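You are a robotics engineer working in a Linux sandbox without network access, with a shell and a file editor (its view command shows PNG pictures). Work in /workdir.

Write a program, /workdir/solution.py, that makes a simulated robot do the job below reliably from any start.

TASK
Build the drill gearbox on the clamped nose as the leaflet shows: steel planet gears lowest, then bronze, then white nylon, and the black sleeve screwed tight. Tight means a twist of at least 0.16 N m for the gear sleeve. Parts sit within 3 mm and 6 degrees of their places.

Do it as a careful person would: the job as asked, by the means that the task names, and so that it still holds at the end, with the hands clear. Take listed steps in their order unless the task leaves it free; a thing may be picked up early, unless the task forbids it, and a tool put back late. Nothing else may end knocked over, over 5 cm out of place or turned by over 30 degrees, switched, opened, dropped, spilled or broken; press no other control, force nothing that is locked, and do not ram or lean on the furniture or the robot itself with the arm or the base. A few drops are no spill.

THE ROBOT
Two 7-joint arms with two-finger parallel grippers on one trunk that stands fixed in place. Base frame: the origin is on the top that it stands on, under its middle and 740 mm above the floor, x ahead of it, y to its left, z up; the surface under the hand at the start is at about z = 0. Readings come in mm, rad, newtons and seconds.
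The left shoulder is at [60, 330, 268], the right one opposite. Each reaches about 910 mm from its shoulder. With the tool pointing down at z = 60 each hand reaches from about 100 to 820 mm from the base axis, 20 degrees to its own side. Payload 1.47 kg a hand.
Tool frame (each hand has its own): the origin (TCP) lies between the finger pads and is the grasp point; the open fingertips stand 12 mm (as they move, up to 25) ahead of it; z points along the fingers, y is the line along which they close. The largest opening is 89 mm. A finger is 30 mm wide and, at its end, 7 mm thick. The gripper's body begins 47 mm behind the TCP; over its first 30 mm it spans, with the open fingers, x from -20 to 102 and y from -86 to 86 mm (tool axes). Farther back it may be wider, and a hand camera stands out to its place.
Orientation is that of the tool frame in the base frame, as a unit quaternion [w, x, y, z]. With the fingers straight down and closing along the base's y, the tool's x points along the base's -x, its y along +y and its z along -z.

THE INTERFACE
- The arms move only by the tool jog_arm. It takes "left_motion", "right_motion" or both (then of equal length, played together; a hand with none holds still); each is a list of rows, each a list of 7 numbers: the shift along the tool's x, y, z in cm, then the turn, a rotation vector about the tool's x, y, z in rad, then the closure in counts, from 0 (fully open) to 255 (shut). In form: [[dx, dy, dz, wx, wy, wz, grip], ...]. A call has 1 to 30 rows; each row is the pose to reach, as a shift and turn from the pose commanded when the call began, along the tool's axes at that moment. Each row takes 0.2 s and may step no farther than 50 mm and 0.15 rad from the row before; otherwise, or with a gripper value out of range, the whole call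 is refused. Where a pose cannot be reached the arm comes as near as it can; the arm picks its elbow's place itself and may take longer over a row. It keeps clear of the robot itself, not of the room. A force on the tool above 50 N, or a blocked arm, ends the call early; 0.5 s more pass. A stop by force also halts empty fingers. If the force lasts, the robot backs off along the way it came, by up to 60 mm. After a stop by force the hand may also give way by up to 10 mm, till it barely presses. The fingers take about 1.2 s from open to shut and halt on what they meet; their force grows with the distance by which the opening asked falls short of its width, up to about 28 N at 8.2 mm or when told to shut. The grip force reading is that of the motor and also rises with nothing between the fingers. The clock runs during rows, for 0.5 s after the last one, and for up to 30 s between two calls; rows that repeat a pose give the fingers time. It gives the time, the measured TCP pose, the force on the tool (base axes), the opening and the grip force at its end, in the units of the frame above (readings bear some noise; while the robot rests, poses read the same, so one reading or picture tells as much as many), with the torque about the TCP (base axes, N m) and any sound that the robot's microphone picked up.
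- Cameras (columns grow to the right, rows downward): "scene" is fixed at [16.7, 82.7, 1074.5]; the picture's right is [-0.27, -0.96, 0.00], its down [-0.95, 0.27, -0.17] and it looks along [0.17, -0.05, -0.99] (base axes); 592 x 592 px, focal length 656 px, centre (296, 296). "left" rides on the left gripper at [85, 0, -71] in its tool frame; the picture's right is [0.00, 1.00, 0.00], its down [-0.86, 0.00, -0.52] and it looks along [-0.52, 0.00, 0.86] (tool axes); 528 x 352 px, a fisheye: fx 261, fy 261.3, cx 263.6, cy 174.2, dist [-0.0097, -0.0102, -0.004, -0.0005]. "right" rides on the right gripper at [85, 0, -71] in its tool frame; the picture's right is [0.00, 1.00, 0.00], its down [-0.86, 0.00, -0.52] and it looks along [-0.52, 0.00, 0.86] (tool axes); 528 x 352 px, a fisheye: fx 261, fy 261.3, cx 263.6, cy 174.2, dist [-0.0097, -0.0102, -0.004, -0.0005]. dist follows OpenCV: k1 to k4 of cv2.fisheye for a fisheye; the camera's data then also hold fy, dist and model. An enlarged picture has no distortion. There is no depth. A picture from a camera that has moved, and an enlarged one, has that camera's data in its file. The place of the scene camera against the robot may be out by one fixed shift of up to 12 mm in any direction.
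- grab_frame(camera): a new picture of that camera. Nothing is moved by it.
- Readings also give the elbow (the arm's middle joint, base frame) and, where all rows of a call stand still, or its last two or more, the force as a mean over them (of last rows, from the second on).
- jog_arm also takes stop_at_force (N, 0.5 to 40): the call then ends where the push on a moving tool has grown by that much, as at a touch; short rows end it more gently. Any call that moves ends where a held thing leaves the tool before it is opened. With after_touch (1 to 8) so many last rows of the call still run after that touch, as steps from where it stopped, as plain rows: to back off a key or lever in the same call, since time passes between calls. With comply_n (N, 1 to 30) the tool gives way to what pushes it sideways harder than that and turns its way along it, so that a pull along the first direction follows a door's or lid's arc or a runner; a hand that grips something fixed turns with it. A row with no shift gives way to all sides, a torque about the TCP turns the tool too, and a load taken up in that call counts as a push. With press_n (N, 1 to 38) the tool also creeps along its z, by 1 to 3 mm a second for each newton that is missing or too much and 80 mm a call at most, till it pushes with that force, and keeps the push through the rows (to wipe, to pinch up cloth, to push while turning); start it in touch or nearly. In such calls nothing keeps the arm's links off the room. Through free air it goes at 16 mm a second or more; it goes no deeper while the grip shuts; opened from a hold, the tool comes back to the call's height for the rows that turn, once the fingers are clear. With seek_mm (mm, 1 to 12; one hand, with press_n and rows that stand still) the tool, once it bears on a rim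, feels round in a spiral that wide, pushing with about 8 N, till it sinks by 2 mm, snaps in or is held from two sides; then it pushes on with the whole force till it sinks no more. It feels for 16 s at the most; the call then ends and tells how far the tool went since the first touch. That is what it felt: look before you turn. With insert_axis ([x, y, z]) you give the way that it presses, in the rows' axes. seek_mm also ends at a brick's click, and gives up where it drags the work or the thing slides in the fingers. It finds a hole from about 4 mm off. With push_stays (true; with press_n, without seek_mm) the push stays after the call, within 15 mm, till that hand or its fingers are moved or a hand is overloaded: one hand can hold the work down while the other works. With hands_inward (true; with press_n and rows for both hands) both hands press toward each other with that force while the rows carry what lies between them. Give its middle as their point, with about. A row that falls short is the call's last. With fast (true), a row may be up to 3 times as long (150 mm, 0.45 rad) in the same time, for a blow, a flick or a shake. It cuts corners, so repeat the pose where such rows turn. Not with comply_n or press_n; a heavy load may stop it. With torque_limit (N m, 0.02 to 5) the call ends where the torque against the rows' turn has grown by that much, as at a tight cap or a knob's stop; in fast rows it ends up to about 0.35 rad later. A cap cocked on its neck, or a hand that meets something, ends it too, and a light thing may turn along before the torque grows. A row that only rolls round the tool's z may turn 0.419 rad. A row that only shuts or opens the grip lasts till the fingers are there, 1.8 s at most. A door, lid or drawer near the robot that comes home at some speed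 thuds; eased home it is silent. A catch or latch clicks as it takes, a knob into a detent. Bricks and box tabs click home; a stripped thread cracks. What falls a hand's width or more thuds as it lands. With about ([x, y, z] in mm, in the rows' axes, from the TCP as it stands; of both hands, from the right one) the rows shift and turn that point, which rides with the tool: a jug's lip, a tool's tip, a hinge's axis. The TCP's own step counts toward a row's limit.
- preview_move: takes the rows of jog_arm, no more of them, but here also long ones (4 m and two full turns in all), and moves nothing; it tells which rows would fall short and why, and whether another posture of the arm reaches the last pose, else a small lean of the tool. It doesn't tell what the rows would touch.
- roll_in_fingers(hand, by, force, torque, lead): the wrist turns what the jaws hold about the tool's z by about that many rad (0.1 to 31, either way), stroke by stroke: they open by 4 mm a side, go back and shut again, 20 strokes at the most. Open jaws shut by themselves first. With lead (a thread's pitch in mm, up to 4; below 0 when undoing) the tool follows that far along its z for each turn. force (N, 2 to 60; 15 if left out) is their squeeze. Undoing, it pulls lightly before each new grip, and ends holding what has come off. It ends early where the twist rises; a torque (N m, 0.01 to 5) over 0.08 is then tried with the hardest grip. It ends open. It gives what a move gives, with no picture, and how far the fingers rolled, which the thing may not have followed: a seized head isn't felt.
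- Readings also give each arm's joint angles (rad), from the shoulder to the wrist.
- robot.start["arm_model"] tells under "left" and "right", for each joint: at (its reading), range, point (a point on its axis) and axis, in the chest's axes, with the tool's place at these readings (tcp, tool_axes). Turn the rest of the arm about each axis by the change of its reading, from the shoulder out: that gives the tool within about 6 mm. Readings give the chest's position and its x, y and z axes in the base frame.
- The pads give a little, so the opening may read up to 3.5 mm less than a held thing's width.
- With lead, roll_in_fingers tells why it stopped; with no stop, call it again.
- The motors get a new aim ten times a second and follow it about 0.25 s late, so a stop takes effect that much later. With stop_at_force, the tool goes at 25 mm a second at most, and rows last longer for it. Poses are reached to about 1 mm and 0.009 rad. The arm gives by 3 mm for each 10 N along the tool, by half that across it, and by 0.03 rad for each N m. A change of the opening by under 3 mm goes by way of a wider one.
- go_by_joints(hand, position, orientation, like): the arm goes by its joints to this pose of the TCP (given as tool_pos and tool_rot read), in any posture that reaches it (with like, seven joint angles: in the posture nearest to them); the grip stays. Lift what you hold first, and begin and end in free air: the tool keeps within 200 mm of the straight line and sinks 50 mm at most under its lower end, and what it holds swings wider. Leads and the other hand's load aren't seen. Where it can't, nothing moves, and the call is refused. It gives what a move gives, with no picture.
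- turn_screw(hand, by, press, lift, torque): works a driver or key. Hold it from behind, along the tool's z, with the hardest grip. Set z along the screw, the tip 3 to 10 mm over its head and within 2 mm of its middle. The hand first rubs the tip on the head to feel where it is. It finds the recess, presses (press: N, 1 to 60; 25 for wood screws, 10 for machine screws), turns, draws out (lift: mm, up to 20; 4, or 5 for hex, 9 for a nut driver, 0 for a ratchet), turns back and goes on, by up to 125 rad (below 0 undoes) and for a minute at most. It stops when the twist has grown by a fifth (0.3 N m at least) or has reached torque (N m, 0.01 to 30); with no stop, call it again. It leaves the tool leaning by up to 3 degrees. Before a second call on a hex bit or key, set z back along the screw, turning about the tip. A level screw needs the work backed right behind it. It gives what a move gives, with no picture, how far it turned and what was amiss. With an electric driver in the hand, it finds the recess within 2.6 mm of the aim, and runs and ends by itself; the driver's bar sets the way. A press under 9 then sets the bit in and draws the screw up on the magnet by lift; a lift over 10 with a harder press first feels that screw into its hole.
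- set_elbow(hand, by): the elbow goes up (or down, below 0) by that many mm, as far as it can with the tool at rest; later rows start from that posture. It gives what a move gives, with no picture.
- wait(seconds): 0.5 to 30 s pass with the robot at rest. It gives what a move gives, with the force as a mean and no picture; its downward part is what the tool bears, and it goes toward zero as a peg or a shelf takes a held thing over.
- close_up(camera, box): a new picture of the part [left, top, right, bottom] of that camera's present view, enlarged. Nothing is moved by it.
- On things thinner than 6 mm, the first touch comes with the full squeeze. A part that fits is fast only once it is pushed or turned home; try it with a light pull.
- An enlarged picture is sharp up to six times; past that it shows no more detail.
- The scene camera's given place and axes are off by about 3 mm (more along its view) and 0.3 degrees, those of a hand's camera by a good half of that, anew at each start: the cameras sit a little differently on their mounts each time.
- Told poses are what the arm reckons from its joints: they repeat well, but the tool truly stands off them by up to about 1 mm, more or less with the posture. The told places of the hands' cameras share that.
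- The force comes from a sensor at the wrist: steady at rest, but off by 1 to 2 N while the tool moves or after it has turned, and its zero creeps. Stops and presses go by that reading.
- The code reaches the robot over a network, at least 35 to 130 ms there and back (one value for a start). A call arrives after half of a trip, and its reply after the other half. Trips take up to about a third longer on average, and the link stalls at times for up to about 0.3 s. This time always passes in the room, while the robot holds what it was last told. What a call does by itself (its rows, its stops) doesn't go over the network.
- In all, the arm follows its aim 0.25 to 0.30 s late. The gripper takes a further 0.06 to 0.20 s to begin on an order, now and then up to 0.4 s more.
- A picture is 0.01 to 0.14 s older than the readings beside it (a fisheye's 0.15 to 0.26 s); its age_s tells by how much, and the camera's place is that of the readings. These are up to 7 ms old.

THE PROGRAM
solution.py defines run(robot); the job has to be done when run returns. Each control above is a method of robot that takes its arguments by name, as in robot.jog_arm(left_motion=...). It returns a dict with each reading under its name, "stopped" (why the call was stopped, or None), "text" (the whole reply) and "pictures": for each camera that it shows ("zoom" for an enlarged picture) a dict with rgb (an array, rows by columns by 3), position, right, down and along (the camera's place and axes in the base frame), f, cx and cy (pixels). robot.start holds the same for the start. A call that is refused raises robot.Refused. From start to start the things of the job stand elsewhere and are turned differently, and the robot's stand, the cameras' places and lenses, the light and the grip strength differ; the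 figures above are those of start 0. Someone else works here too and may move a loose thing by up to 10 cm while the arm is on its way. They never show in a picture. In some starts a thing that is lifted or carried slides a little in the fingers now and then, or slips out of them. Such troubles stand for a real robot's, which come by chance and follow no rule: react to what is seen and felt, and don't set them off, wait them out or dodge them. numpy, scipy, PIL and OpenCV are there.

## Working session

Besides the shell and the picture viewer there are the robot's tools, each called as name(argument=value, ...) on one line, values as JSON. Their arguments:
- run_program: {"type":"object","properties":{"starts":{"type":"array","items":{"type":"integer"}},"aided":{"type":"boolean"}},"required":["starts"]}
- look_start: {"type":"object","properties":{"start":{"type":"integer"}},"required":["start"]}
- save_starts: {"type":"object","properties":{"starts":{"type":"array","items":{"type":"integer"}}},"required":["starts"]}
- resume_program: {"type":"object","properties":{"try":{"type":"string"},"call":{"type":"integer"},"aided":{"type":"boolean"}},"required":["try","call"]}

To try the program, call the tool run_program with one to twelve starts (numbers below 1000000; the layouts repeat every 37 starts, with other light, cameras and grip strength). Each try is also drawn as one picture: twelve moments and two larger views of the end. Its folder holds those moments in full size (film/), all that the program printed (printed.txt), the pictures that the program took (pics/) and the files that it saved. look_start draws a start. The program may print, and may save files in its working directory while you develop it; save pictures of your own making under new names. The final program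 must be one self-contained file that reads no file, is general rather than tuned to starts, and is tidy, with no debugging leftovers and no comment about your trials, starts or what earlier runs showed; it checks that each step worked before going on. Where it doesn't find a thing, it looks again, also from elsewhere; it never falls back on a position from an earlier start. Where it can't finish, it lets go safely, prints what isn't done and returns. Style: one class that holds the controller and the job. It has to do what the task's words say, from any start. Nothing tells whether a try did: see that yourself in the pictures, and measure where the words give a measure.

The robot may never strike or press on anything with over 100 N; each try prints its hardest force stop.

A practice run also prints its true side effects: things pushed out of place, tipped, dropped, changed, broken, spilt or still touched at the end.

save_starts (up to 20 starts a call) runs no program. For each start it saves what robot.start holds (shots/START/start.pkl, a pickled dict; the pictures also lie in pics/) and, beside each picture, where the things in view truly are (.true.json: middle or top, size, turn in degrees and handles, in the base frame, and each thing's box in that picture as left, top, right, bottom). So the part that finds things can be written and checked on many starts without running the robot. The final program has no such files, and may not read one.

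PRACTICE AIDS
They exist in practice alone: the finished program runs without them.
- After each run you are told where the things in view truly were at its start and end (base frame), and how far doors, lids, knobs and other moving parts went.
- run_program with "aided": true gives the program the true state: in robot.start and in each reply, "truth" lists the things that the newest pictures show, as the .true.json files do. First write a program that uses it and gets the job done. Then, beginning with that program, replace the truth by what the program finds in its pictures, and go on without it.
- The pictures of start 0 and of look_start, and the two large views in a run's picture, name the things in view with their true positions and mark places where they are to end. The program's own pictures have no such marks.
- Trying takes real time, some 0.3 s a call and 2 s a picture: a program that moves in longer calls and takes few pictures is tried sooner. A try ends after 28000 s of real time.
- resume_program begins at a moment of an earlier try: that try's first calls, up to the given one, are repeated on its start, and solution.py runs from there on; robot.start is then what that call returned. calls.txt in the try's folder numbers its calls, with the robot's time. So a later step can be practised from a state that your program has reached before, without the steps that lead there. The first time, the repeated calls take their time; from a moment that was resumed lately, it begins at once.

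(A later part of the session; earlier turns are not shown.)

```bash
cd /workdir && cat src/7_planner.py
```

```text
    # ------------------------------------------------------------ planning

    def placement(self, hand, shape, in_hand, targets):
        """The best way to set a part, held so, onto one of some targets; None if there is none.

        The tool's pose in it is that with the part right home; it is let go by release above that.
        A part is best laid down with its top away from the robot, to be stood up from there.
        """
        holding = inverse(in_hand)
        hinge = unit(holding[:3, 1] * [1, 1, 0])
        opened = gripper(round(shape.width + LET_GO))
        choices = []
        for target, tilt in ((target, tilt) for target in targets for tilt in target.tilts):
            tools = spin(Z, compass(24)) @ spin(hinge, tilt) @ holding
            parts = tools[0] @ in_hand
            tools[:, :3, 3] += target.place - Z * lowest(parts, shape.skin)
            if tilt_of(tools[0]) < np.pi - MOST_LEAN:
                continue
            joints, reached = solve(self.arms[hand], tools)
            costs = 0.8 * (np.pi - tilt_of(tools[0])) + 0.3 * abs(tilt) + self.effort(hand, joints) + target.cost
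            costs += 0.25 * (tools[:, :2, 0] @ unit(target.place - self.nose.pose[:3, 3] * [1, 1, 0] - Z * target.place[2])[:2] + 1) * target.on_pin
            ways = (tools @ in_hand)[:, :2, 2]
            costs += 0.6 * (length(ways) - ways[:, 0])
            choices += [(costs[k], tools[k], joints[k], target) for k in np.flatnonzero(reached)]
        best = None
        for cost, tool, joints, target in sorted(choices, key=lambda choice: choice[0]):
            if best and cost >= best.cost:
                break
            releases = np.array(target.releases, float)
            raised = frame(np.outer(releases, Z)) @ tool
            gaps = np.minimum(self.clearance(hand, raised, opened.skin, target.skip), lowest(raised, opened.corners))
            totals = cost + target.haste * (releases - releases[0]) + 0.15 * np.maximum(2.5 - gaps, 0) + 100 * (gaps < 0.6)
            k = totals.argmin()
            above = frame(np.outer([0.5, 1], Z) * target.hover) @ tool
            if (totals[k] < (best.cost if best else 100) and self.clearance(hand, above, opened.coarse).min() > 2
                    and solve(self.arms[hand], above, joints)[1].all() and self.arm_room(hand, joints[None])[0] > 0):
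                best = SimpleNamespace(cost=totals[k], tool=tool, release=releases[k], target=target)
        return best

    def plan(self, thing, targets):
        """The best grasp of a thing with which it can be set onto one of the targets, or None.

        Either face of a gear on its edge may become its top.
        """
        poses, grasps = [thing.pose], []
        if looks(thing.shape, thing.pose)[0] is GEAR_ON_EDGE:
            poses.append(upended(thing.shape, thing.pose))
        for thing.pose in poses:
            grasps.append(self.best_grasp(thing, targets))
        which = np.argmin([grasp.cost if grasp else np.inf for grasp in grasps])
        thing.pose = poses[which]
        return grasps[which]

    def best_grasp(self, thing, targets):
        """The grasp of a thing that costs least together with setting it onto one of the targets, or None."""
        shape, axis = thing.shape, thing.pose[:3, 2]
        level = unit(np.cross(Z, axis) if abs(axis[2]) < 0.997 else np.cross(axis, X))
        base = thing.pose.copy()
        base[:3, :2] = np.column_stack([np.cross(level, axis), level])
        lean, side = (grid.ravel() for grid in np.meshgrid(wrap(compass(24)), [0, -6, 6, -8.5, 8.5, -11.5, 11.5]))
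        if lies_flat(thing):
            lean, side = np.outer([0.3, 13], [-1, 1])
        pad = np.outer(side, X) + Z * (fingertip(shape.width) - shape.bite)
        holds = frame(Z * shape.hold) @ spin(Y, lean) @ spin(X, np.pi) @ frame(-pad)
        tools = (base @ spin(Z, compass(24))[:, None] @ holds).reshape(-1, 4, 4)
        hold = np.arange(len(tools)) % len(holds)
        closed = gripper(round(shape.width))
        slant, skew, floor = np.pi - tilt_of(tools), np.abs(tools[:, 2, 1]), lowest(tools, closed.corners)
        costs = 0.6 * slant + 2 * skew + (0.004 * side ** 2 / shape.width * 14)[hold] + 0.15 * np.maximum(2.5 - floor, 0)
        order = np.flatnonzero((slant < MOST_LEAN) & (skew < 0.55) & (floor > 0.9))
        placements, choices = {}, []
        for hand in HANDS if len(order) else ():
            joints, reached = solve(self.arms[hand], tools[order])
            totals = costs[order] + self.effort(hand, joints) + 0.8 * np.maximum(np.abs(lean[hold[order]]) - max(targets[0].tilts), 0)
            choices += [(totals[k], hand, order[k], joints[k]) for k in np.flatnonzero(reached)]
        best = None
        for bound, hand, k, joints in sorted(choices, key=lambda choice: choice[0]):
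            if best and bound >= best.cost - 0.25:
                break
            key = hand, hold[k]
            if placements.get(key, True) is None or any(self.tried(thing, tools[k], hand)):
                continue
            grasp = self.try_grasp(hand, thing, tools[k], joints, shape.width)
            if grasp is None:
                continue
            if key not in placements:
                placements[key] = self.placement(hand, shape, inverse(holds[hold[k]]), targets)
            if placements[key]:
                grasp.cost += costs[k] + self.effort(hand, joints[None])[0] + placements[key].cost
                best = grasp if best is None or grasp.cost < best.cost else best
        return best

    def best_nip(self, gear):
        """The best grasp of a gear's top with the very tips of the fingers, or None. The tips lean, with their
        lower corners on the bench. A gear on its edge is taken by its faces."""
        width, top, headings = gear.shape.width, 9, compass(48)
        if looks(gear.shape, gear.pose)[0] is GEAR_ON_EDGE:
            width, top, headings = 9, 13, np.arctan2(-gear.pose[0, 2], gear.pose[1, 2]) + compass(2)
        heading, lean, side = (grid.ravel() for grid in np.meshgrid(headings, np.arange(-0.6, 0.61, 0.02), np.arange(-12, 12.1, 1)))
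        level = 15 * np.abs(np.sin(lean)) - side * np.sin(lean)
        places = apply(gear.pose, gear.shape.middle) * [1, 1, 0] + np.outer(level, Z)
        tools = frame(places) @ spin(Z, heading) @ spin(Y, lean) @ spin(X, np.pi) @ frame(-np.outer(side, X) - Z * fingertip(width))
        costs = np.maximum(level + 5 - top, 0) + 0.3 * np.maximum(np.abs(side) - 8, 0) + np.abs(lean)
        corners, choices = gripper(round(width + 5)).corners, []
        for hand in HANDS:
            order = np.flatnonzero(top - level > 2.2)
            for points in (corners[corners[:, 2] > 20], corners[::4], corners):
                order = order[self.clearance(hand, tools[order], points, [gear]) > 0.8]
            order = order[costs[order].argsort()[:300]]
            joints, reached = solve(self.arms[hand], tools[order])
            totals = costs[order] + self.effort(hand, joints)
            choices += [(totals[k], hand, order[k], joints[k]) for k in np.flatnonzero(reached)]
        best = None
        for bound, hand, k, joints in sorted(choices, key=lambda choice: choice[0]):
            if best and bound >= best.cost - 0.5:
                break
            grasp = not any(self.tried(gear, tools[k], hand)) and self.try_grasp(hand, gear, tools[k], joints, width)
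            if grasp:
                grasp.cost += bound
                best = grasp if best is None or grasp.cost < best.cost else best
        return best

    def tried(self, thing, tool, hand):
        """For each grasp of a thing that failed: whether this one is much the same."""
        return [hand == used and length(turn_of(inverse(failed) @ tool)) < 0.2 for used, failed in thing.failures]

    def try_grasp(self, hand, thing, tool, joints, width):
        """A grasp of some width at this tool pose with the best opening and its cost, or None if something is in the way."""
        shape = thing.shape
        if self.clearance(hand, tool, gripper(round(width + 5)).coarse, [thing])[0] < 0.8:
            return None
        back = 30 + fingertip(width) - apply(inverse(tool) @ thing.pose, shape.skin)[:, 2].min()
        way = tool @ frame(np.outer([0, 0.15, 0.3, 0.5, 0.75, 1], -Z * back))
        closed = gripper(round(width))
        squeezed = self.clearance(hand, tool, closed.skin, [thing])[0]
        carried = apply(inverse(tool) @ thing.pose, shape.skin)
        best = None
        for gap, cost in ((4.5, 0), (2.5, 0.35)):
            opened = gripper(round(width + 2 * gap))
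            room = min(self.clearance(hand, way[:2], opened.skin, [thing]).min(), squeezed + 1.5,
                       self.clearance(hand, way[2:], opened.coarse, [thing]).min())
            cost += 0.12 * max(6 - room, 0) + 0.4 * max(2 - room, 0)
            if room > 0.8 and (best is None or cost < best.cost):
                best = SimpleNamespace(cost=cost, hand=hand, tool=tool, standoff=way[-1], width=width, opening=width + 2 * gap)
        if best is None or distance(gripper(round(best.opening)), np.eye(4), carried).min() < 0.5:
            return None
        lifted = frame(Z * LIFT) @ way[:4]
        eye = apply(way[-1], CAMERA[:3, 3])
        unseen = np.any([hidden(*other, apply(thing.pose, shape.skin[::5]), eye, 0) for other in self.blockers(tool[:3, 3], [thing])] or [[0]], 0)
        best.cost += 2 * max(unseen.mean() - 0.25, 0)
        fits = (self.clearance(None, lifted, carried, [thing]).min() > -1 and unseen.mean() < 0.7
                and self.clearance(hand, lifted, closed.coarse, [thing]).min() > 0.5
                and solve(self.arms[hand], way[-1], joints)[1][0] and self.arm_room(hand, joints[None])[0] > 0)
        return best if fits else None

    # ------------------------------------------------------------ picking

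    def holds(self, hand, shape):
        return -4 < self.opening(hand) - shape.width < 2.5

    def refit(self, hand, thing, reach):
        """Looks closely at a loose thing and corrects its pose. Tells whether it is there."""
        shape = thing.shape
        middle = apply(thing.pose, shape.middle)
        view = self.picture(hand, middle, shape.size + reach)
        blockers = self.blockers(middle, [thing])
        pose, support = locate(view, shape, [thing.pose], spread(reach, 1), [4, 4, 3, 0.08, 0.08, 0.3], blockers)
        rested = self.rest(view, shape, pose)
        level = abs(pose[2, 2]) > 0.998
        flat = spin(X, np.pi * (pose[2, 2] < 0))
        rested = moved(rested, [0, 0, 0], leaning(pose, flat) * level, apply(rested, shape.middle))
        doubt = [4, 4, 0.1, 0.004, 0.004, 0.3] if level else [4, 4, 0.4, 0.05, 0.05, 0.3]
        rested, borne = refine([view], looks(shape, pose)[0], rested, doubt, (0.8, 0.5, 0.3), blockers)
        if apply(pose - rested, shape.middle)[2] < 3 or borne > support - 0.1:
            pose, support = rested, borne
        LOG('refit', thing.kind, P6(thing.pose), '->', P6(pose), '%.2f' % support)
        if support < SEEN:
            return False
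        thing.pose = pose
        if thing.kind in END_MARKS:
            as_is, other = (refine([view], END_MARKS[thing.kind], way, [0.2] * 3 + [0.003] * 3, (0.5, 0.3), blockers)[1]
                            for way in (pose, upended(shape, pose)))
            LOG('marks %.2f %.2f' % (as_is, other))
            thing.pose = upended(shape, pose) if other > as_is + 0.25 else pose
        if thing.kind == "gear":
            self.note_shade(view, thing, pose)
        return True

    def inspect(self, grasp, thing):
        """Corrects the poses of a thing and of the loose ones that a grasp comes near. Tells whether it is there."""
        if not self.refit(grasp.hand, thing, 9):
            return False
        fingers = apply(grasp.tool, gripper(round(grasp.opening)).coarse)
        for other in self.loose():
            if other is not thing and distance(other.shape, other.pose, fingers).min() < 5:
                self.refit(grasp.hand, other, 4)
        return True

    def look_ahead(self, grasp, thing):
        """Looks round a thing from above all parts, since things may have been moved. Tells whether any was."""
        hand = gripper(round(grasp.opening))
        rise = frame(np.outer(np.linspace(0, max(self.floor + 3 - lowest(grasp.standoff, hand.corners), 0), 5), Z)) @ grasp.standoff
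        free = np.cumprod(self.clearance(grasp.hand, rise[1:], hand.coarse) > 6).sum()
        self.travel(grasp.hand, rise[free], grasp.opening)
        before = list(self.things)
        view = self.picture(grasp.hand, apply(thing.pose, thing.shape.middle), 100)
        self.strike_off([view])
        self.recognise([view], COUNTS, 0.8)
        return [*map(id, before)] != [*map(id, self.things)]

    def approach(self, thing, plan):
        """Takes a hand to a thing and looks at it. Returns the grasp that a plan then gives, or None."""
        grasp = plan(thing)
        for visit in range(5):
            if grasp is None:
                return None
            looked = None
            try:
                if visit or not self.look_ahead(grasp, thing):
                    self.travel(grasp.hand, grasp.standoff, grasp.opening)
                    looked = grasp
            except Setback:
                thing.failures.append((grasp.hand, grasp.tool))
                raise
            if not among(thing, self.things) or looked and not self.inspect(looked, thing):
                self.forget(thing)
                raise Setback(f"the {thing.kind} isn't where it was")
            grasp = plan(thing)
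            if grasp and looked and grasp.hand == looked.hand and (visit > 2 or alike(looked.standoff, grasp.standoff, 25, 0.3)):
                return grasp
        raise Setback(f"the {thing.kind} looks different each time")

    def descend(self, grasp, dip):
        """Takes the open fingers to a grasp, and by dip beyond it unless they touch down. Tells whether they got there."""
        hand = grasp.hand
        self.order[hand] = closure(grasp.opening)
        if not alike(self.tool(hand), grasp.standoff, 6, 0.06):
            self.go(hand, grasp.standoff)
        self.move(hand, grasp.tool @ frame(-Z * (length((grasp.standoff - grasp.tool)[:3, 3]) - 24)), rest=1)
        self.move(hand, grasp.tool @ frame(Z * dip), step=5, rest=1, stop_at_force=6)
        return apply(inverse(grasp.tool), self.tool(hand)[:3, 3])[2] > -1.5

    def pick(self, thing, grasp):
        """Grips a thing and lifts it clear."""
        hand, shape = grasp.hand, thing.shape
        flat = lies_flat(thing)
        reached = self.descend(grasp, shape.dip + 3 * flat)
        if reached and flat:
            self.move(hand, moved(self.commanded[hand], -8 * Z), step=4, rest=1)
        if reached:
            self.grip(hand, shape.width - 5 if flat else -1)
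        if not (reached and self.holds(hand, shape)):
            thing.failures.append((hand, grasp.tool))
            self.grip(hand, grasp.opening)
            self.move(hand, grasp.standoff)
            raise Setback(f"the fingers didn't close on the {thing.kind}")
        thing.in_hand = inverse(self.tool(hand)) @ thing.pose
        thing.in_hand[1, 3] -= apply(thing.in_hand, Z * shape.hold)[1]
        self.forget(thing)
        self.load[hand] = thing
        start = self.commanded[hand] if flat else self.tool(hand)
        lifted, away = moved(start, Z * (LIFT + 8 * flat)), moved(grasp.standoff, Z * LIFT)
        self.follow(hand, between(start, lifted, 3 if flat else 6) + [lifted] * flat + between(lifted, away, 15))
        self.check_load(hand)

    def forget(self, thing):
        self.traces += [thing.pose[:3, 3]] * among(thing, self.things)
        self.things = [other for other in self.things if other is not thing]

    def check_load(self, hand):
        if not self.holds(hand, self.load[hand].shape):
            raise Setback(f"the {self.load[hand].kind} slipped out")

    def measure_load(self, hand, view):
        """Corrects where the held thing sits in the fingers from a view. Returns by how far it was out."""
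        thing = self.load[hand]
        shape, axes = thing.shape, view.tool[:3, :3]
        expected = view.tool @ thing.in_hand
        pivot = apply(expected, Z * shape.hold)
        near = spread(3, 0.6, axes[:, 0], axes[:, 1])
        pose, support = locate(view, shape, [expected], near, [2, 2, 0.3, 0.03, 0.06, 0.3], basis=axes)
        if support < 0.65:
            wide = np.array([across * axes[:, 1] + down * axes[:, 2] for across in (-1, 0, 1) for down in np.arange(-14, 14.1, 0.7)])
            guesses = [moved(expected, [0, 0, 0], axes[:, 1] * swing, pivot) for swing in (0, -0.1, 0.1, -0.2, 0.2, -0.35, 0.35, -0.5, 0.5)]
            slid, better = locate(view, shape, guesses, wide, [3, 1, 5, 0.05, 0.3, 0.3], basis=axes)
            if better > support:
                pose, support = slid, better
        if support < SEEN:
            raise Setback(f"the {thing.kind} can't be made out in the fingers")
        thing.in_hand = inverse(view.tool) @ pose
        LOG('held', thing.kind, P6(thing.in_hand), '%.2f' % support)
        return pose

    # ------------------------------------------------------------ setting down

    def aim(self, hand, target):
        """Measures the held part and its seat in one picture. Returns the tool's pose with the part home."""
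        thing = self.load[hand]
        shape = thing.shape
        view = self.picture_of(hand, np.vstack([apply(self.tool(hand) @ thing.in_hand, shape.skin), target.landmarks]))
        held = self.measure_load(hand, view)
        self.sight(view, target.base, [(shape, held)])
        return moved(view.tool, apply(target.base.pose, target.local) - held[:3, 3], leaning(held, frame()), held[:3, 3])

    def sight(self, view, base, blockers):
        """Corrects the pose of a seated part from a view. Tells whether it was made out."""
        gears = [thing for thing in self.things if thing.base is base and thing.kind == "gear"]
        shape, guesses = base.shape, [base.pose]
        if shape.folds == 3:
            top = plate_top(shape)
            pins = [PINS[length(apply(base.pose, PINS + Z * top) - gear.pose[:3, 3]).argmin()] for gear in gears]
            shape = make_shape([*shape.solids, *(tube(7.5, top, top + 9, hole=2.7, at=pin, edges="T") for pin in pins)])
            guesses = base.pose @ spin(Z, np.arange(-0.3, 0.31, 0.03))
        blockers = blockers + self.blockers(base.pose[:3, 3], [base, self.clamp, *gears])
        pose, support = locate(view, shape, guesses, spread(3, 0.6), [1.5, 1.5, 0.1, 0.003, 0.003, 0.3], blockers)
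        LOG('sight', base.kind, P6(pose), '%.2f' % support)
        if support > SEEN:
            pose = moved(pose, Z * (base.pose - pose)[2, 3], leaning(pose, frame()))
            self.carry_along(base, pose if base.shape.folds == 3 else frame(pose[:3, 3]))
        return support > SEEN

    def carry_along(self, base, pose):
        """Takes a seated part to a new pose, and the gears on its pins with it."""
        for thing in self.things:
            if thing.base is base and thing.kind == "gear":
                thing.pose = pose @ inverse(base.pose) @ thing.pose
        base.pose = pose

    def insert(self, hand, targets):
        """Takes the held part to a seat and into it. Returns that target, also if the part slips out right over it."""
        thing = self.load[hand]
        way = self.placement(hand, thing.shape, thing.in_hand, targets)
        if way is None:
            raise Setback(f"the {thing.kind} can't be seated as it is held")
        try:
            self.travel(hand, moved(way.tool, Z * way.target.hover))
            self.lower(hand, way)
        except Setback:
            if self.holds(hand, thing.shape) or length((self.tool(hand) - way.tool)[:2, 3]) > 15:
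                raise
        return way.target

    def lower(self, hand, way):
        """Lowers the held part onto its seat till it is in far enough."""
        thing, target = self.load[hand], way.target
        shape = thing.shape
        for across, along in MISSES:
            self.check_load(hand)
            home = self.aim(hand, target)
            home = moved(home, across * home[:3, 1] + along * unit(np.cross(home[:3, 1], Z)))
            poised = moved(home, Z * (shape.entry + shape.dip + 2.5))
            self.move(hand, poised, step=10, rest=1)
            self.move(hand, moved(home, Z * way.release), step=1.5 if shape.entry < 12 else 3, rest=1, stop_at_force=12)
            self.check_load(hand)
            height = (self.tool(hand) - home)[2, 3]
            LOG('insert', thing.kind, 'release', way.release, 'height %.2f' % height, P6(thing.in_hand))
            if height < max(shape.enough, way.release + 1):
                return
            self.move(hand, moved(home, Z * target.hover), step=10, rest=3)
        raise Setback(f"the {thing.kind} doesn't go in")

    def let_go(self, hand):
        """Opens the fingers, at first so little that they guide the thing as it settles, and takes them up and away."""
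        thing, self.load[hand] = self.load[hand], None
        thing.pose = self.tool(hand) @ thing.in_hand
        self.things.append(thing)
        for slack in (1.8, LET_GO):
            self.grip(hand, thing.shape.width + slack)
        self.move(hand, moved(self.tool(hand), Z * (25 + apply(thing.pose, thing.shape.skin)[:, 2].max()
                                                    - apply(thing.pose, Z * thing.shape.hold)[2])), step=12, rest=3)
        return thing

    def seats(self, kind, base):
        """The free seats for a kind of part on a seated one."""
        shape = SHAPES[kind]
        places = [Z * SEAT_LEVELS[kind]]
        if kind == "gear":
            top = plate_top(base.shape)
            taken = [thing.pose[:3, 3] for thing in self.things if thing.base is base]
            places = [pin + Z * top for pin in PINS if all(length(apply(base.pose, pin + Z * top) - at) > 10 for at in taken)]
        elif kind == "carrier":
            places = [Z * plate_top(base.shape)]
        rim = apply(base.pose, base.shape.skin[base.shape.skin[:, 2] > base.shape.skin[:, 2].max() - 13])
        lowest_release = {"gear": 2.5, "carrier": 1, "spindle": 2, "washer": 2, "sleeve": 2}.get(kind, -2)
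        skip = [thing for thing in self.things if thing.kind == {"sleeve": "motor", "washer": "ring"}.get(kind)]
        return [make_target(apply(base.pose, place), base=base, local=place, skip=skip, on_pin=kind == "gear", landmarks=rim,
                            releases=np.linspace(lowest_release, max(shape.enough - 0.5, lowest_release), 8),
                            hover=shape.entry + HOVER[kind], haste=0.5 / shape.enough) for place in places]
```

```bash
cd /workdir && cat build.sh dev/full.py dev/trace.py dev/sub.py dev/off.py dev/kin.py dev/rep.sh; cat py
```

```text
#!/bin/bash
cd /workdir; cat src/[0-9]*.py > core.py
if [ -n "$1" ]; then cat core.py dev/trace.py $1 > solution.py; else grep -v '^ *LOG(' core.py > solution.py; fi
python3 -c "import ast;ast.parse(open('solution.py').read())"; wc -l solution.py

# ================= development tracing (not part of the final program)
import time as _time, pickle as _pickle
np.set_printoptions(precision=2, suppress=True, linewidth=200)
_log = None
def LOG(*a):
    global _log
    if _log is None: _log = open('log.txt', 'w'); print('WALL', _time.strftime('%T'), file=_log)
    print(*a, file=_log); _log.flush()
def P6(T):
    if T is None: return 'None'
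    return '[%.1f %.1f %.1f|tilt %.1f yaw %.0f]' % (*T[:3, 3], np.degrees(tilt_of(T)), np.degrees(np.arctan2(T[1, 0], T[0, 0])))
_call = GearboxBuilder.call
_T0 = _time.time(); _N = [0]; _spent = {}
def _traced(self, control, **k):
    t = _time.time(); r = _call(self, control, **k); _N[0] += 1; dt = _time.time() - t
    _spent[control] = _spent.get(control, 0) + dt
    if 'truth' in r: self.truth = r['truth']
    if control in ('close_up', 'grab_frame'): return r
    h = k.get('hand') or ('left' if 'left_motion' in k else 'right')
    extra = [l for l in r['text'].split('\n') if not l.startswith(('left_', 'right_', 'clock', 'chest', 'head pan')) and 'joints allow' not in l]
    extra = [l.replace('the force on the tool changed by as much as was asked', 'TOUCH').replace("; the commanded pose now lies on the row's line, as far along as the tool got", '').replace('; the commanded pose is now the measured one', '').replace('every row is in reach', 'ok').replace('(right hand)', '').replace('(left hand)', '') for l in extra]
    rr = self.readings
    LOG('  #%d %s %s n%d %.1fs' % (_N[0], control[:4], h[0], len(k.get(h + '_motion', [])), dt), P6(self.tool(h) @ spin(X, np.pi)), 'F', rr[h + '_wrist_force'], 'Tz', rr[h + '_wrist_torque'][2], 'w', rr[h + '_gripper_width'], rr[h + '_finger_force'], 'q3 %.2f q6 %.2f' % (rr[h + '_joint angles'][2], rr[h + '_joint angles'][5]), extra or '')
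    return r
GearboxBuilder.call = _traced
_picture = GearboxBuilder.picture
def _saved(self, hand, point, radius):
    v = _picture(self, hand, point, radius); v.n = _N[0]
    _pickle.dump(dict(eye=v.eye, axes=v.axes, f=v.f, centre=v.centre, tool=v.tool, width=self.opening(hand), hand=hand, links=v.links, point=point, truth=getattr(self, 'truth', None)), open('v%03d.pkl' % _N[0], 'wb'))
    return v
GearboxBuilder.picture = _saved
KIND = {'output spindle': 'spindle', 'planet carrier': 'carrier', 'ring gear': 'ring', 'thrust washer': 'washer', 'drill motor': 'motor', 'gear sleeve': 'sleeve'}


def dump(b, name):
    _pickle.dump({k: v for k, v in b.__dict__.items() if k not in ('robot', 'readings', 'arms', 'truth', 'survey')} | {'readings': {k: v for k, v in b.readings.items() if k.startswith(('left_', 'right_', 'clock'))}}, open(name + '.pkl', 'wb')); LOG('DUMP', name, _N[0])
_persist = GearboxBuilder.persist
def _persisting(self, action, *a):
    a and dump(self, 's%02d' % (16 - len(self.steps))); t = _time.time(); LOG('STEP', a, [np.average(np.array(g.shades)[:, :2], 0, np.array(g.shades)[:, 2]).round(2).tolist() if g.shades else None for g in self.loose('gear')] if len(self.steps) == 15 else '')
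    try: return _persist(self, action, *a)
    finally: LOG('took %.0f total %.0f clock %.0f' % (_time.time() - t, _time.time() - _T0, self.readings['clock']), {k: round(v) for k, v in _spent.items()})
GearboxBuilder.persist = _persisting
_examine = GearboxBuilder.examine
def _examining(self, *a, **k):
    _examine(self, *a, **k)
    LOG('MISSING', self.missing(), 'total %.0f' % (_time.time() - _T0), 'mount', *self.mount.values(), 'offset', self.offset['left'])
GearboxBuilder.examine = _examining
_plan = GearboxBuilder.plan
def _planning(self, thing, targets, *a):
    t = _time.time(); g = _plan(self, thing, targets, *a)
    LOG('plan', thing.kind, P6(thing.pose), '%.1fs' % (_time.time() - t), g and (g.hand, 'cost %.2f' % g.cost, P6(g.tool @ spin(X, np.pi)), g.opening))
    return g
GearboxBuilder.plan = _planning
def restore(b, path):
    d = _pickle.load(open(path, 'rb')); d.pop('readings', 0); b.__dict__.update(d); b.block = [t for t in b.things if t.kind == 'block'][0]
    for t in b.things + [t for t in b.load.values() if t]: t.shape = SHAPES.get(t.kind, t.shape)
def resumed(robot, path):
    first = _pickle.load(open('/workdir/shots/%d/start.pkl' % (int(path.split('start')[1].split('/')[0]) % 37), 'rb'))
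    now = robot.wait(seconds=0.5)
    robot.start = {**first, **{k: v for k, v in now.items() if k.startswith(('left_', 'right_', 'clock'))}}
    b = GearboxBuilder(robot); restore(b, '/workdir/runs/' + path + '.pkl'); b.survey = lambda: True
    for h in HANDS:
        if not hasattr(b.doubt.get(h), 'shape') or not alike(b.commanded[h], b.tool(h), 2, .02): b.start_anew(h)
        b.parked[h] = limbs(b.arms[h],solve(b.arms[h],parking(b.arms[h],b.swings[0]))[0])[0]
    return b
_nip = GearboxBuilder.best_nip
def _nipping(self, thing):
    t = _time.time(); g = _nip(self, thing)
    LOG('nip', P6(thing.pose), '%.1fs' % (_time.time() - t), g and (g.hand, 'cost %.2f' % g.cost, P6(g.tool @ spin(X, np.pi)), g.opening))
    return g
GearboxBuilder.best_nip = _nipping
def sub(f,a,b,n=1):
    f='/workdir/src/'+[x for x in __import__('os').listdir('/workdir/src') if x.startswith(str(f))][0] if isinstance(f,int) else f
    s=open(f).read(); assert a in s,(f,a); open(f,'w').write(s.replace(a,b,n))
def cut(f,a,b,new):
    f='/workdir/src/'+[x for x in __import__('os').listdir('/workdir/src') if x.startswith(str(f))][0] if isinstance(f,int) else f
    s=open(f).read(); i=s.index(a); j=s.index(b,i+1) if b else len(s); open(f,'w').write(s[:i]+new+s[j:])
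import sys,glob,pickle,json,time,os
sys.path.insert(0,'/workdir')
from core import *
import core
from mont import mont
np.set_printoptions(precision=2,suppress=True,linewidth=200)
def load(run):
    out={}
    pngs=sorted(glob.glob(f'/workdir/runs/{run}/pics/*zoom*.png'),key=lambda f:int(os.path.basename(f).split('_')[0]))
    pk=sorted(glob.glob(f'/workdir/runs/{run}/v*.pkl'),key=lambda f:int(os.path.basename(f)[1:-4]))
    pngs=pngs[len(pngs)-len(pk):]
    for f,g in zip(pk,pngs):
        d=pickle.load(open(f,'rb'))
        v=SimpleNamespace(rgb=np.float32(cv2.imread(g)[...,::-1]),eye=d['eye'],axes=d['axes'],f=d['f'],centre=d['centre'],tool=d['tool'],hand=gripper(round(d['width'])),fields={},side=d['hand'],point=d['point'],truth=d.get('truth'),n=int(os.path.basename(f)[1:-4]),png=g,width=d['width'],links=d.get('links'))
        out[v.n]=v
    return out
def show(v,items,s=1.0,gamma=1.0,text=None,spacing=1.0):
    im=np.uint8(255*(v.rgb[...,::-1]/255)**gamma); im=cv2.resize(im,None,fx=s,fy=s,interpolation=cv2.INTER_CUBIC)
    for it in items:
        shape,pose=it[:2]; col=it[2] if len(it)>2 else (0,0,255)
        pts,_=outline(v,shape,pose,spacing,[(v.hand,v.tool)])
        for p in (project(v,pts)+.5)*s:
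            if 0<=p[0]<im.shape[1] and 0<=p[1]<im.shape[0]: im[int(p[1]):int(p[1])+1+(s>1),int(p[0]):int(p[0])+1+(s>1)]=col
    cv2.putText(im,str(getattr(v,'n',''))+' '+(text or ''),(3,14),0,.5,(0,255,255),1)
    return im
def P6(T): return '[%.2f %.2f %.2f|tilt %.1f yaw %.1f]'%(*T[:3,3],np.degrees(tilt_of(T)),np.degrees(np.arctan2(T[1,0],T[0,0])))
def LOG(*a): print(*a)
core.LOG=LOG; core.P6=P6
def builder(i):
    return GearboxBuilder(SimpleNamespace(start=pickle.load(open(f'/workdir/shots/{i%37}/start.pkl','rb'))))
def load1(run,n):
    pngs=sorted(glob.glob(f'/workdir/runs/{run}/pics/*zoom*.png'),key=lambda f:int(os.path.basename(f).split('_')[0]))
    pk=sorted(glob.glob(f'/workdir/runs/{run}/v*.pkl'),key=lambda f:int(os.path.basename(f)[1:-4]))
    pngs=pngs[len(pngs)-len(pk):] if len(pngs)>=len(pk) else pngs
    for f,g in zip(pk,pngs):
        if int(os.path.basename(f)[1:-4])==n:
            d=pickle.load(open(f,'rb'))
            return SimpleNamespace(rgb=np.float32(cv2.imread(g)[...,::-1]),eye=d['eye'],axes=d['axes'],f=d['f'],centre=d['centre'],tool=d['tool'],hand=gripper(round(d['width'])),fields={},side=d['hand'],point=d['point'],n=n,png=g,width=d['width'],links=d.get('links'))
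"""offline kinematic robot: follows commands exactly, no pictures"""
from off import *
class Kin(GearboxBuilder):
    rows=0
    def setpose(self,hand,T):
        q=solve(self.arms[hand],T)[0][0]; x,y,z,w=Rotation.from_matrix(T[:3,:3]).as_quat()
        self.readings={**self.readings,hand+'_tool_pos':T[:3,3]+self.offset[hand],hand+'_tool_rot':[w,x,y,z],hand+'_joint angles':q}
        self.commanded[hand]=T
    def setw(self,hand):
        w=np.interp(self.order[hand],[0,50,100,150,200,230,255],[88.8,72.2,54,36.6,18.9,8.1,-.8])
        if self.order[hand]==255: w=self.wanted
        self.readings={**self.readings,hand+'_gripper_width':w}
    def follow(self,hand,poses,rest=0,**g):
        poses=list(poses); prev=self.commanded[hand]
        for p in poses:
            d=inverse(prev)@p; assert length(d[:3,3])<50 and length(turn_of(d))<.15,('step',length(d[:3,3]),length(turn_of(d))); prev=p
        self.rows+=len(poses)+rest; self.setpose(hand,poses[-1]); self.setw(hand)
    def grip(self,hand,width): self.order[hand]=closure(width); self.setw(hand)
    def pick(self,thing,grasp): self.wanted=thing.shape.width; super().pick(thing,grasp)
    def picture(self,hand,point,radius): return None
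def fromdump(run,name):
    i=int(run.split('start')[1]); b=Kin(SimpleNamespace(start=pickle.load(open(f'/workdir/shots/{i%37}/start.pkl','rb'))))
    d=pickle.load(open(f'/workdir/runs/{run}/{name}.pkl','rb')); r=d.pop('readings',None); b.__dict__.update(d); b.floor=ABOVE_PARTS
    b.block=[t for t in b.things if t.kind=='block'][0]
    for t in b.things+[t for t in b.load.values() if t]: t.shape=SHAPES[t.kind]
    for h in HANDS: b.setpose(h,b.commanded[h]); b.order[h]=0; b.setw(h); b.parked[h]=limbs(b.arms[h],solve(b.arms[h],parking(b.arms[h],.95))[0])[0]
    return b
class Blind(Kin):
    def jam_on(self,*a): return None
    def raise_elbow(self,h): pass
    def refit(self,*a): return True
    def look_ahead(self,*a): return False
    def aim(self,hand,target):
        held=self.tool(hand)@self.load[hand].in_hand
        return moved(self.tool(hand), apply(target.base.pose, target.local) - held[:3, 3], leaning(held, frame()), held[:3, 3])
    def seated(self,hand,thing,target): return self.settle(thing,[target],50)
    def search(self,kind): pass
    def follow(self,hand,poses,rest=0,**g):
        self.track_=getattr(self,'track_',[])+[(hand,p) for p in poses]; return super().follow(hand,poses,rest,**g)
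def blind(run,name):
    b=fromdump(run,name); b.__class__=Blind; return b
#!/bin/bash
# rep.sh RUN : one-line-per-event digest
for d in /workdir/runs/$1*; do echo "== $d"; grep -v '^  #' $d/log.txt | grep -E "${2:-WALL|MISSING|SETBACK|NOT SEATED|TIGHT|STEP|Error}" | cut -c1-${3:-150}; tail -5 $d/printed.txt | cut -c1-250; done
#!/bin/bash
cd /workdir/dev; PYTHONPATH=/workdir/dev:$PYTHONPATH exec python3 "$@"
```

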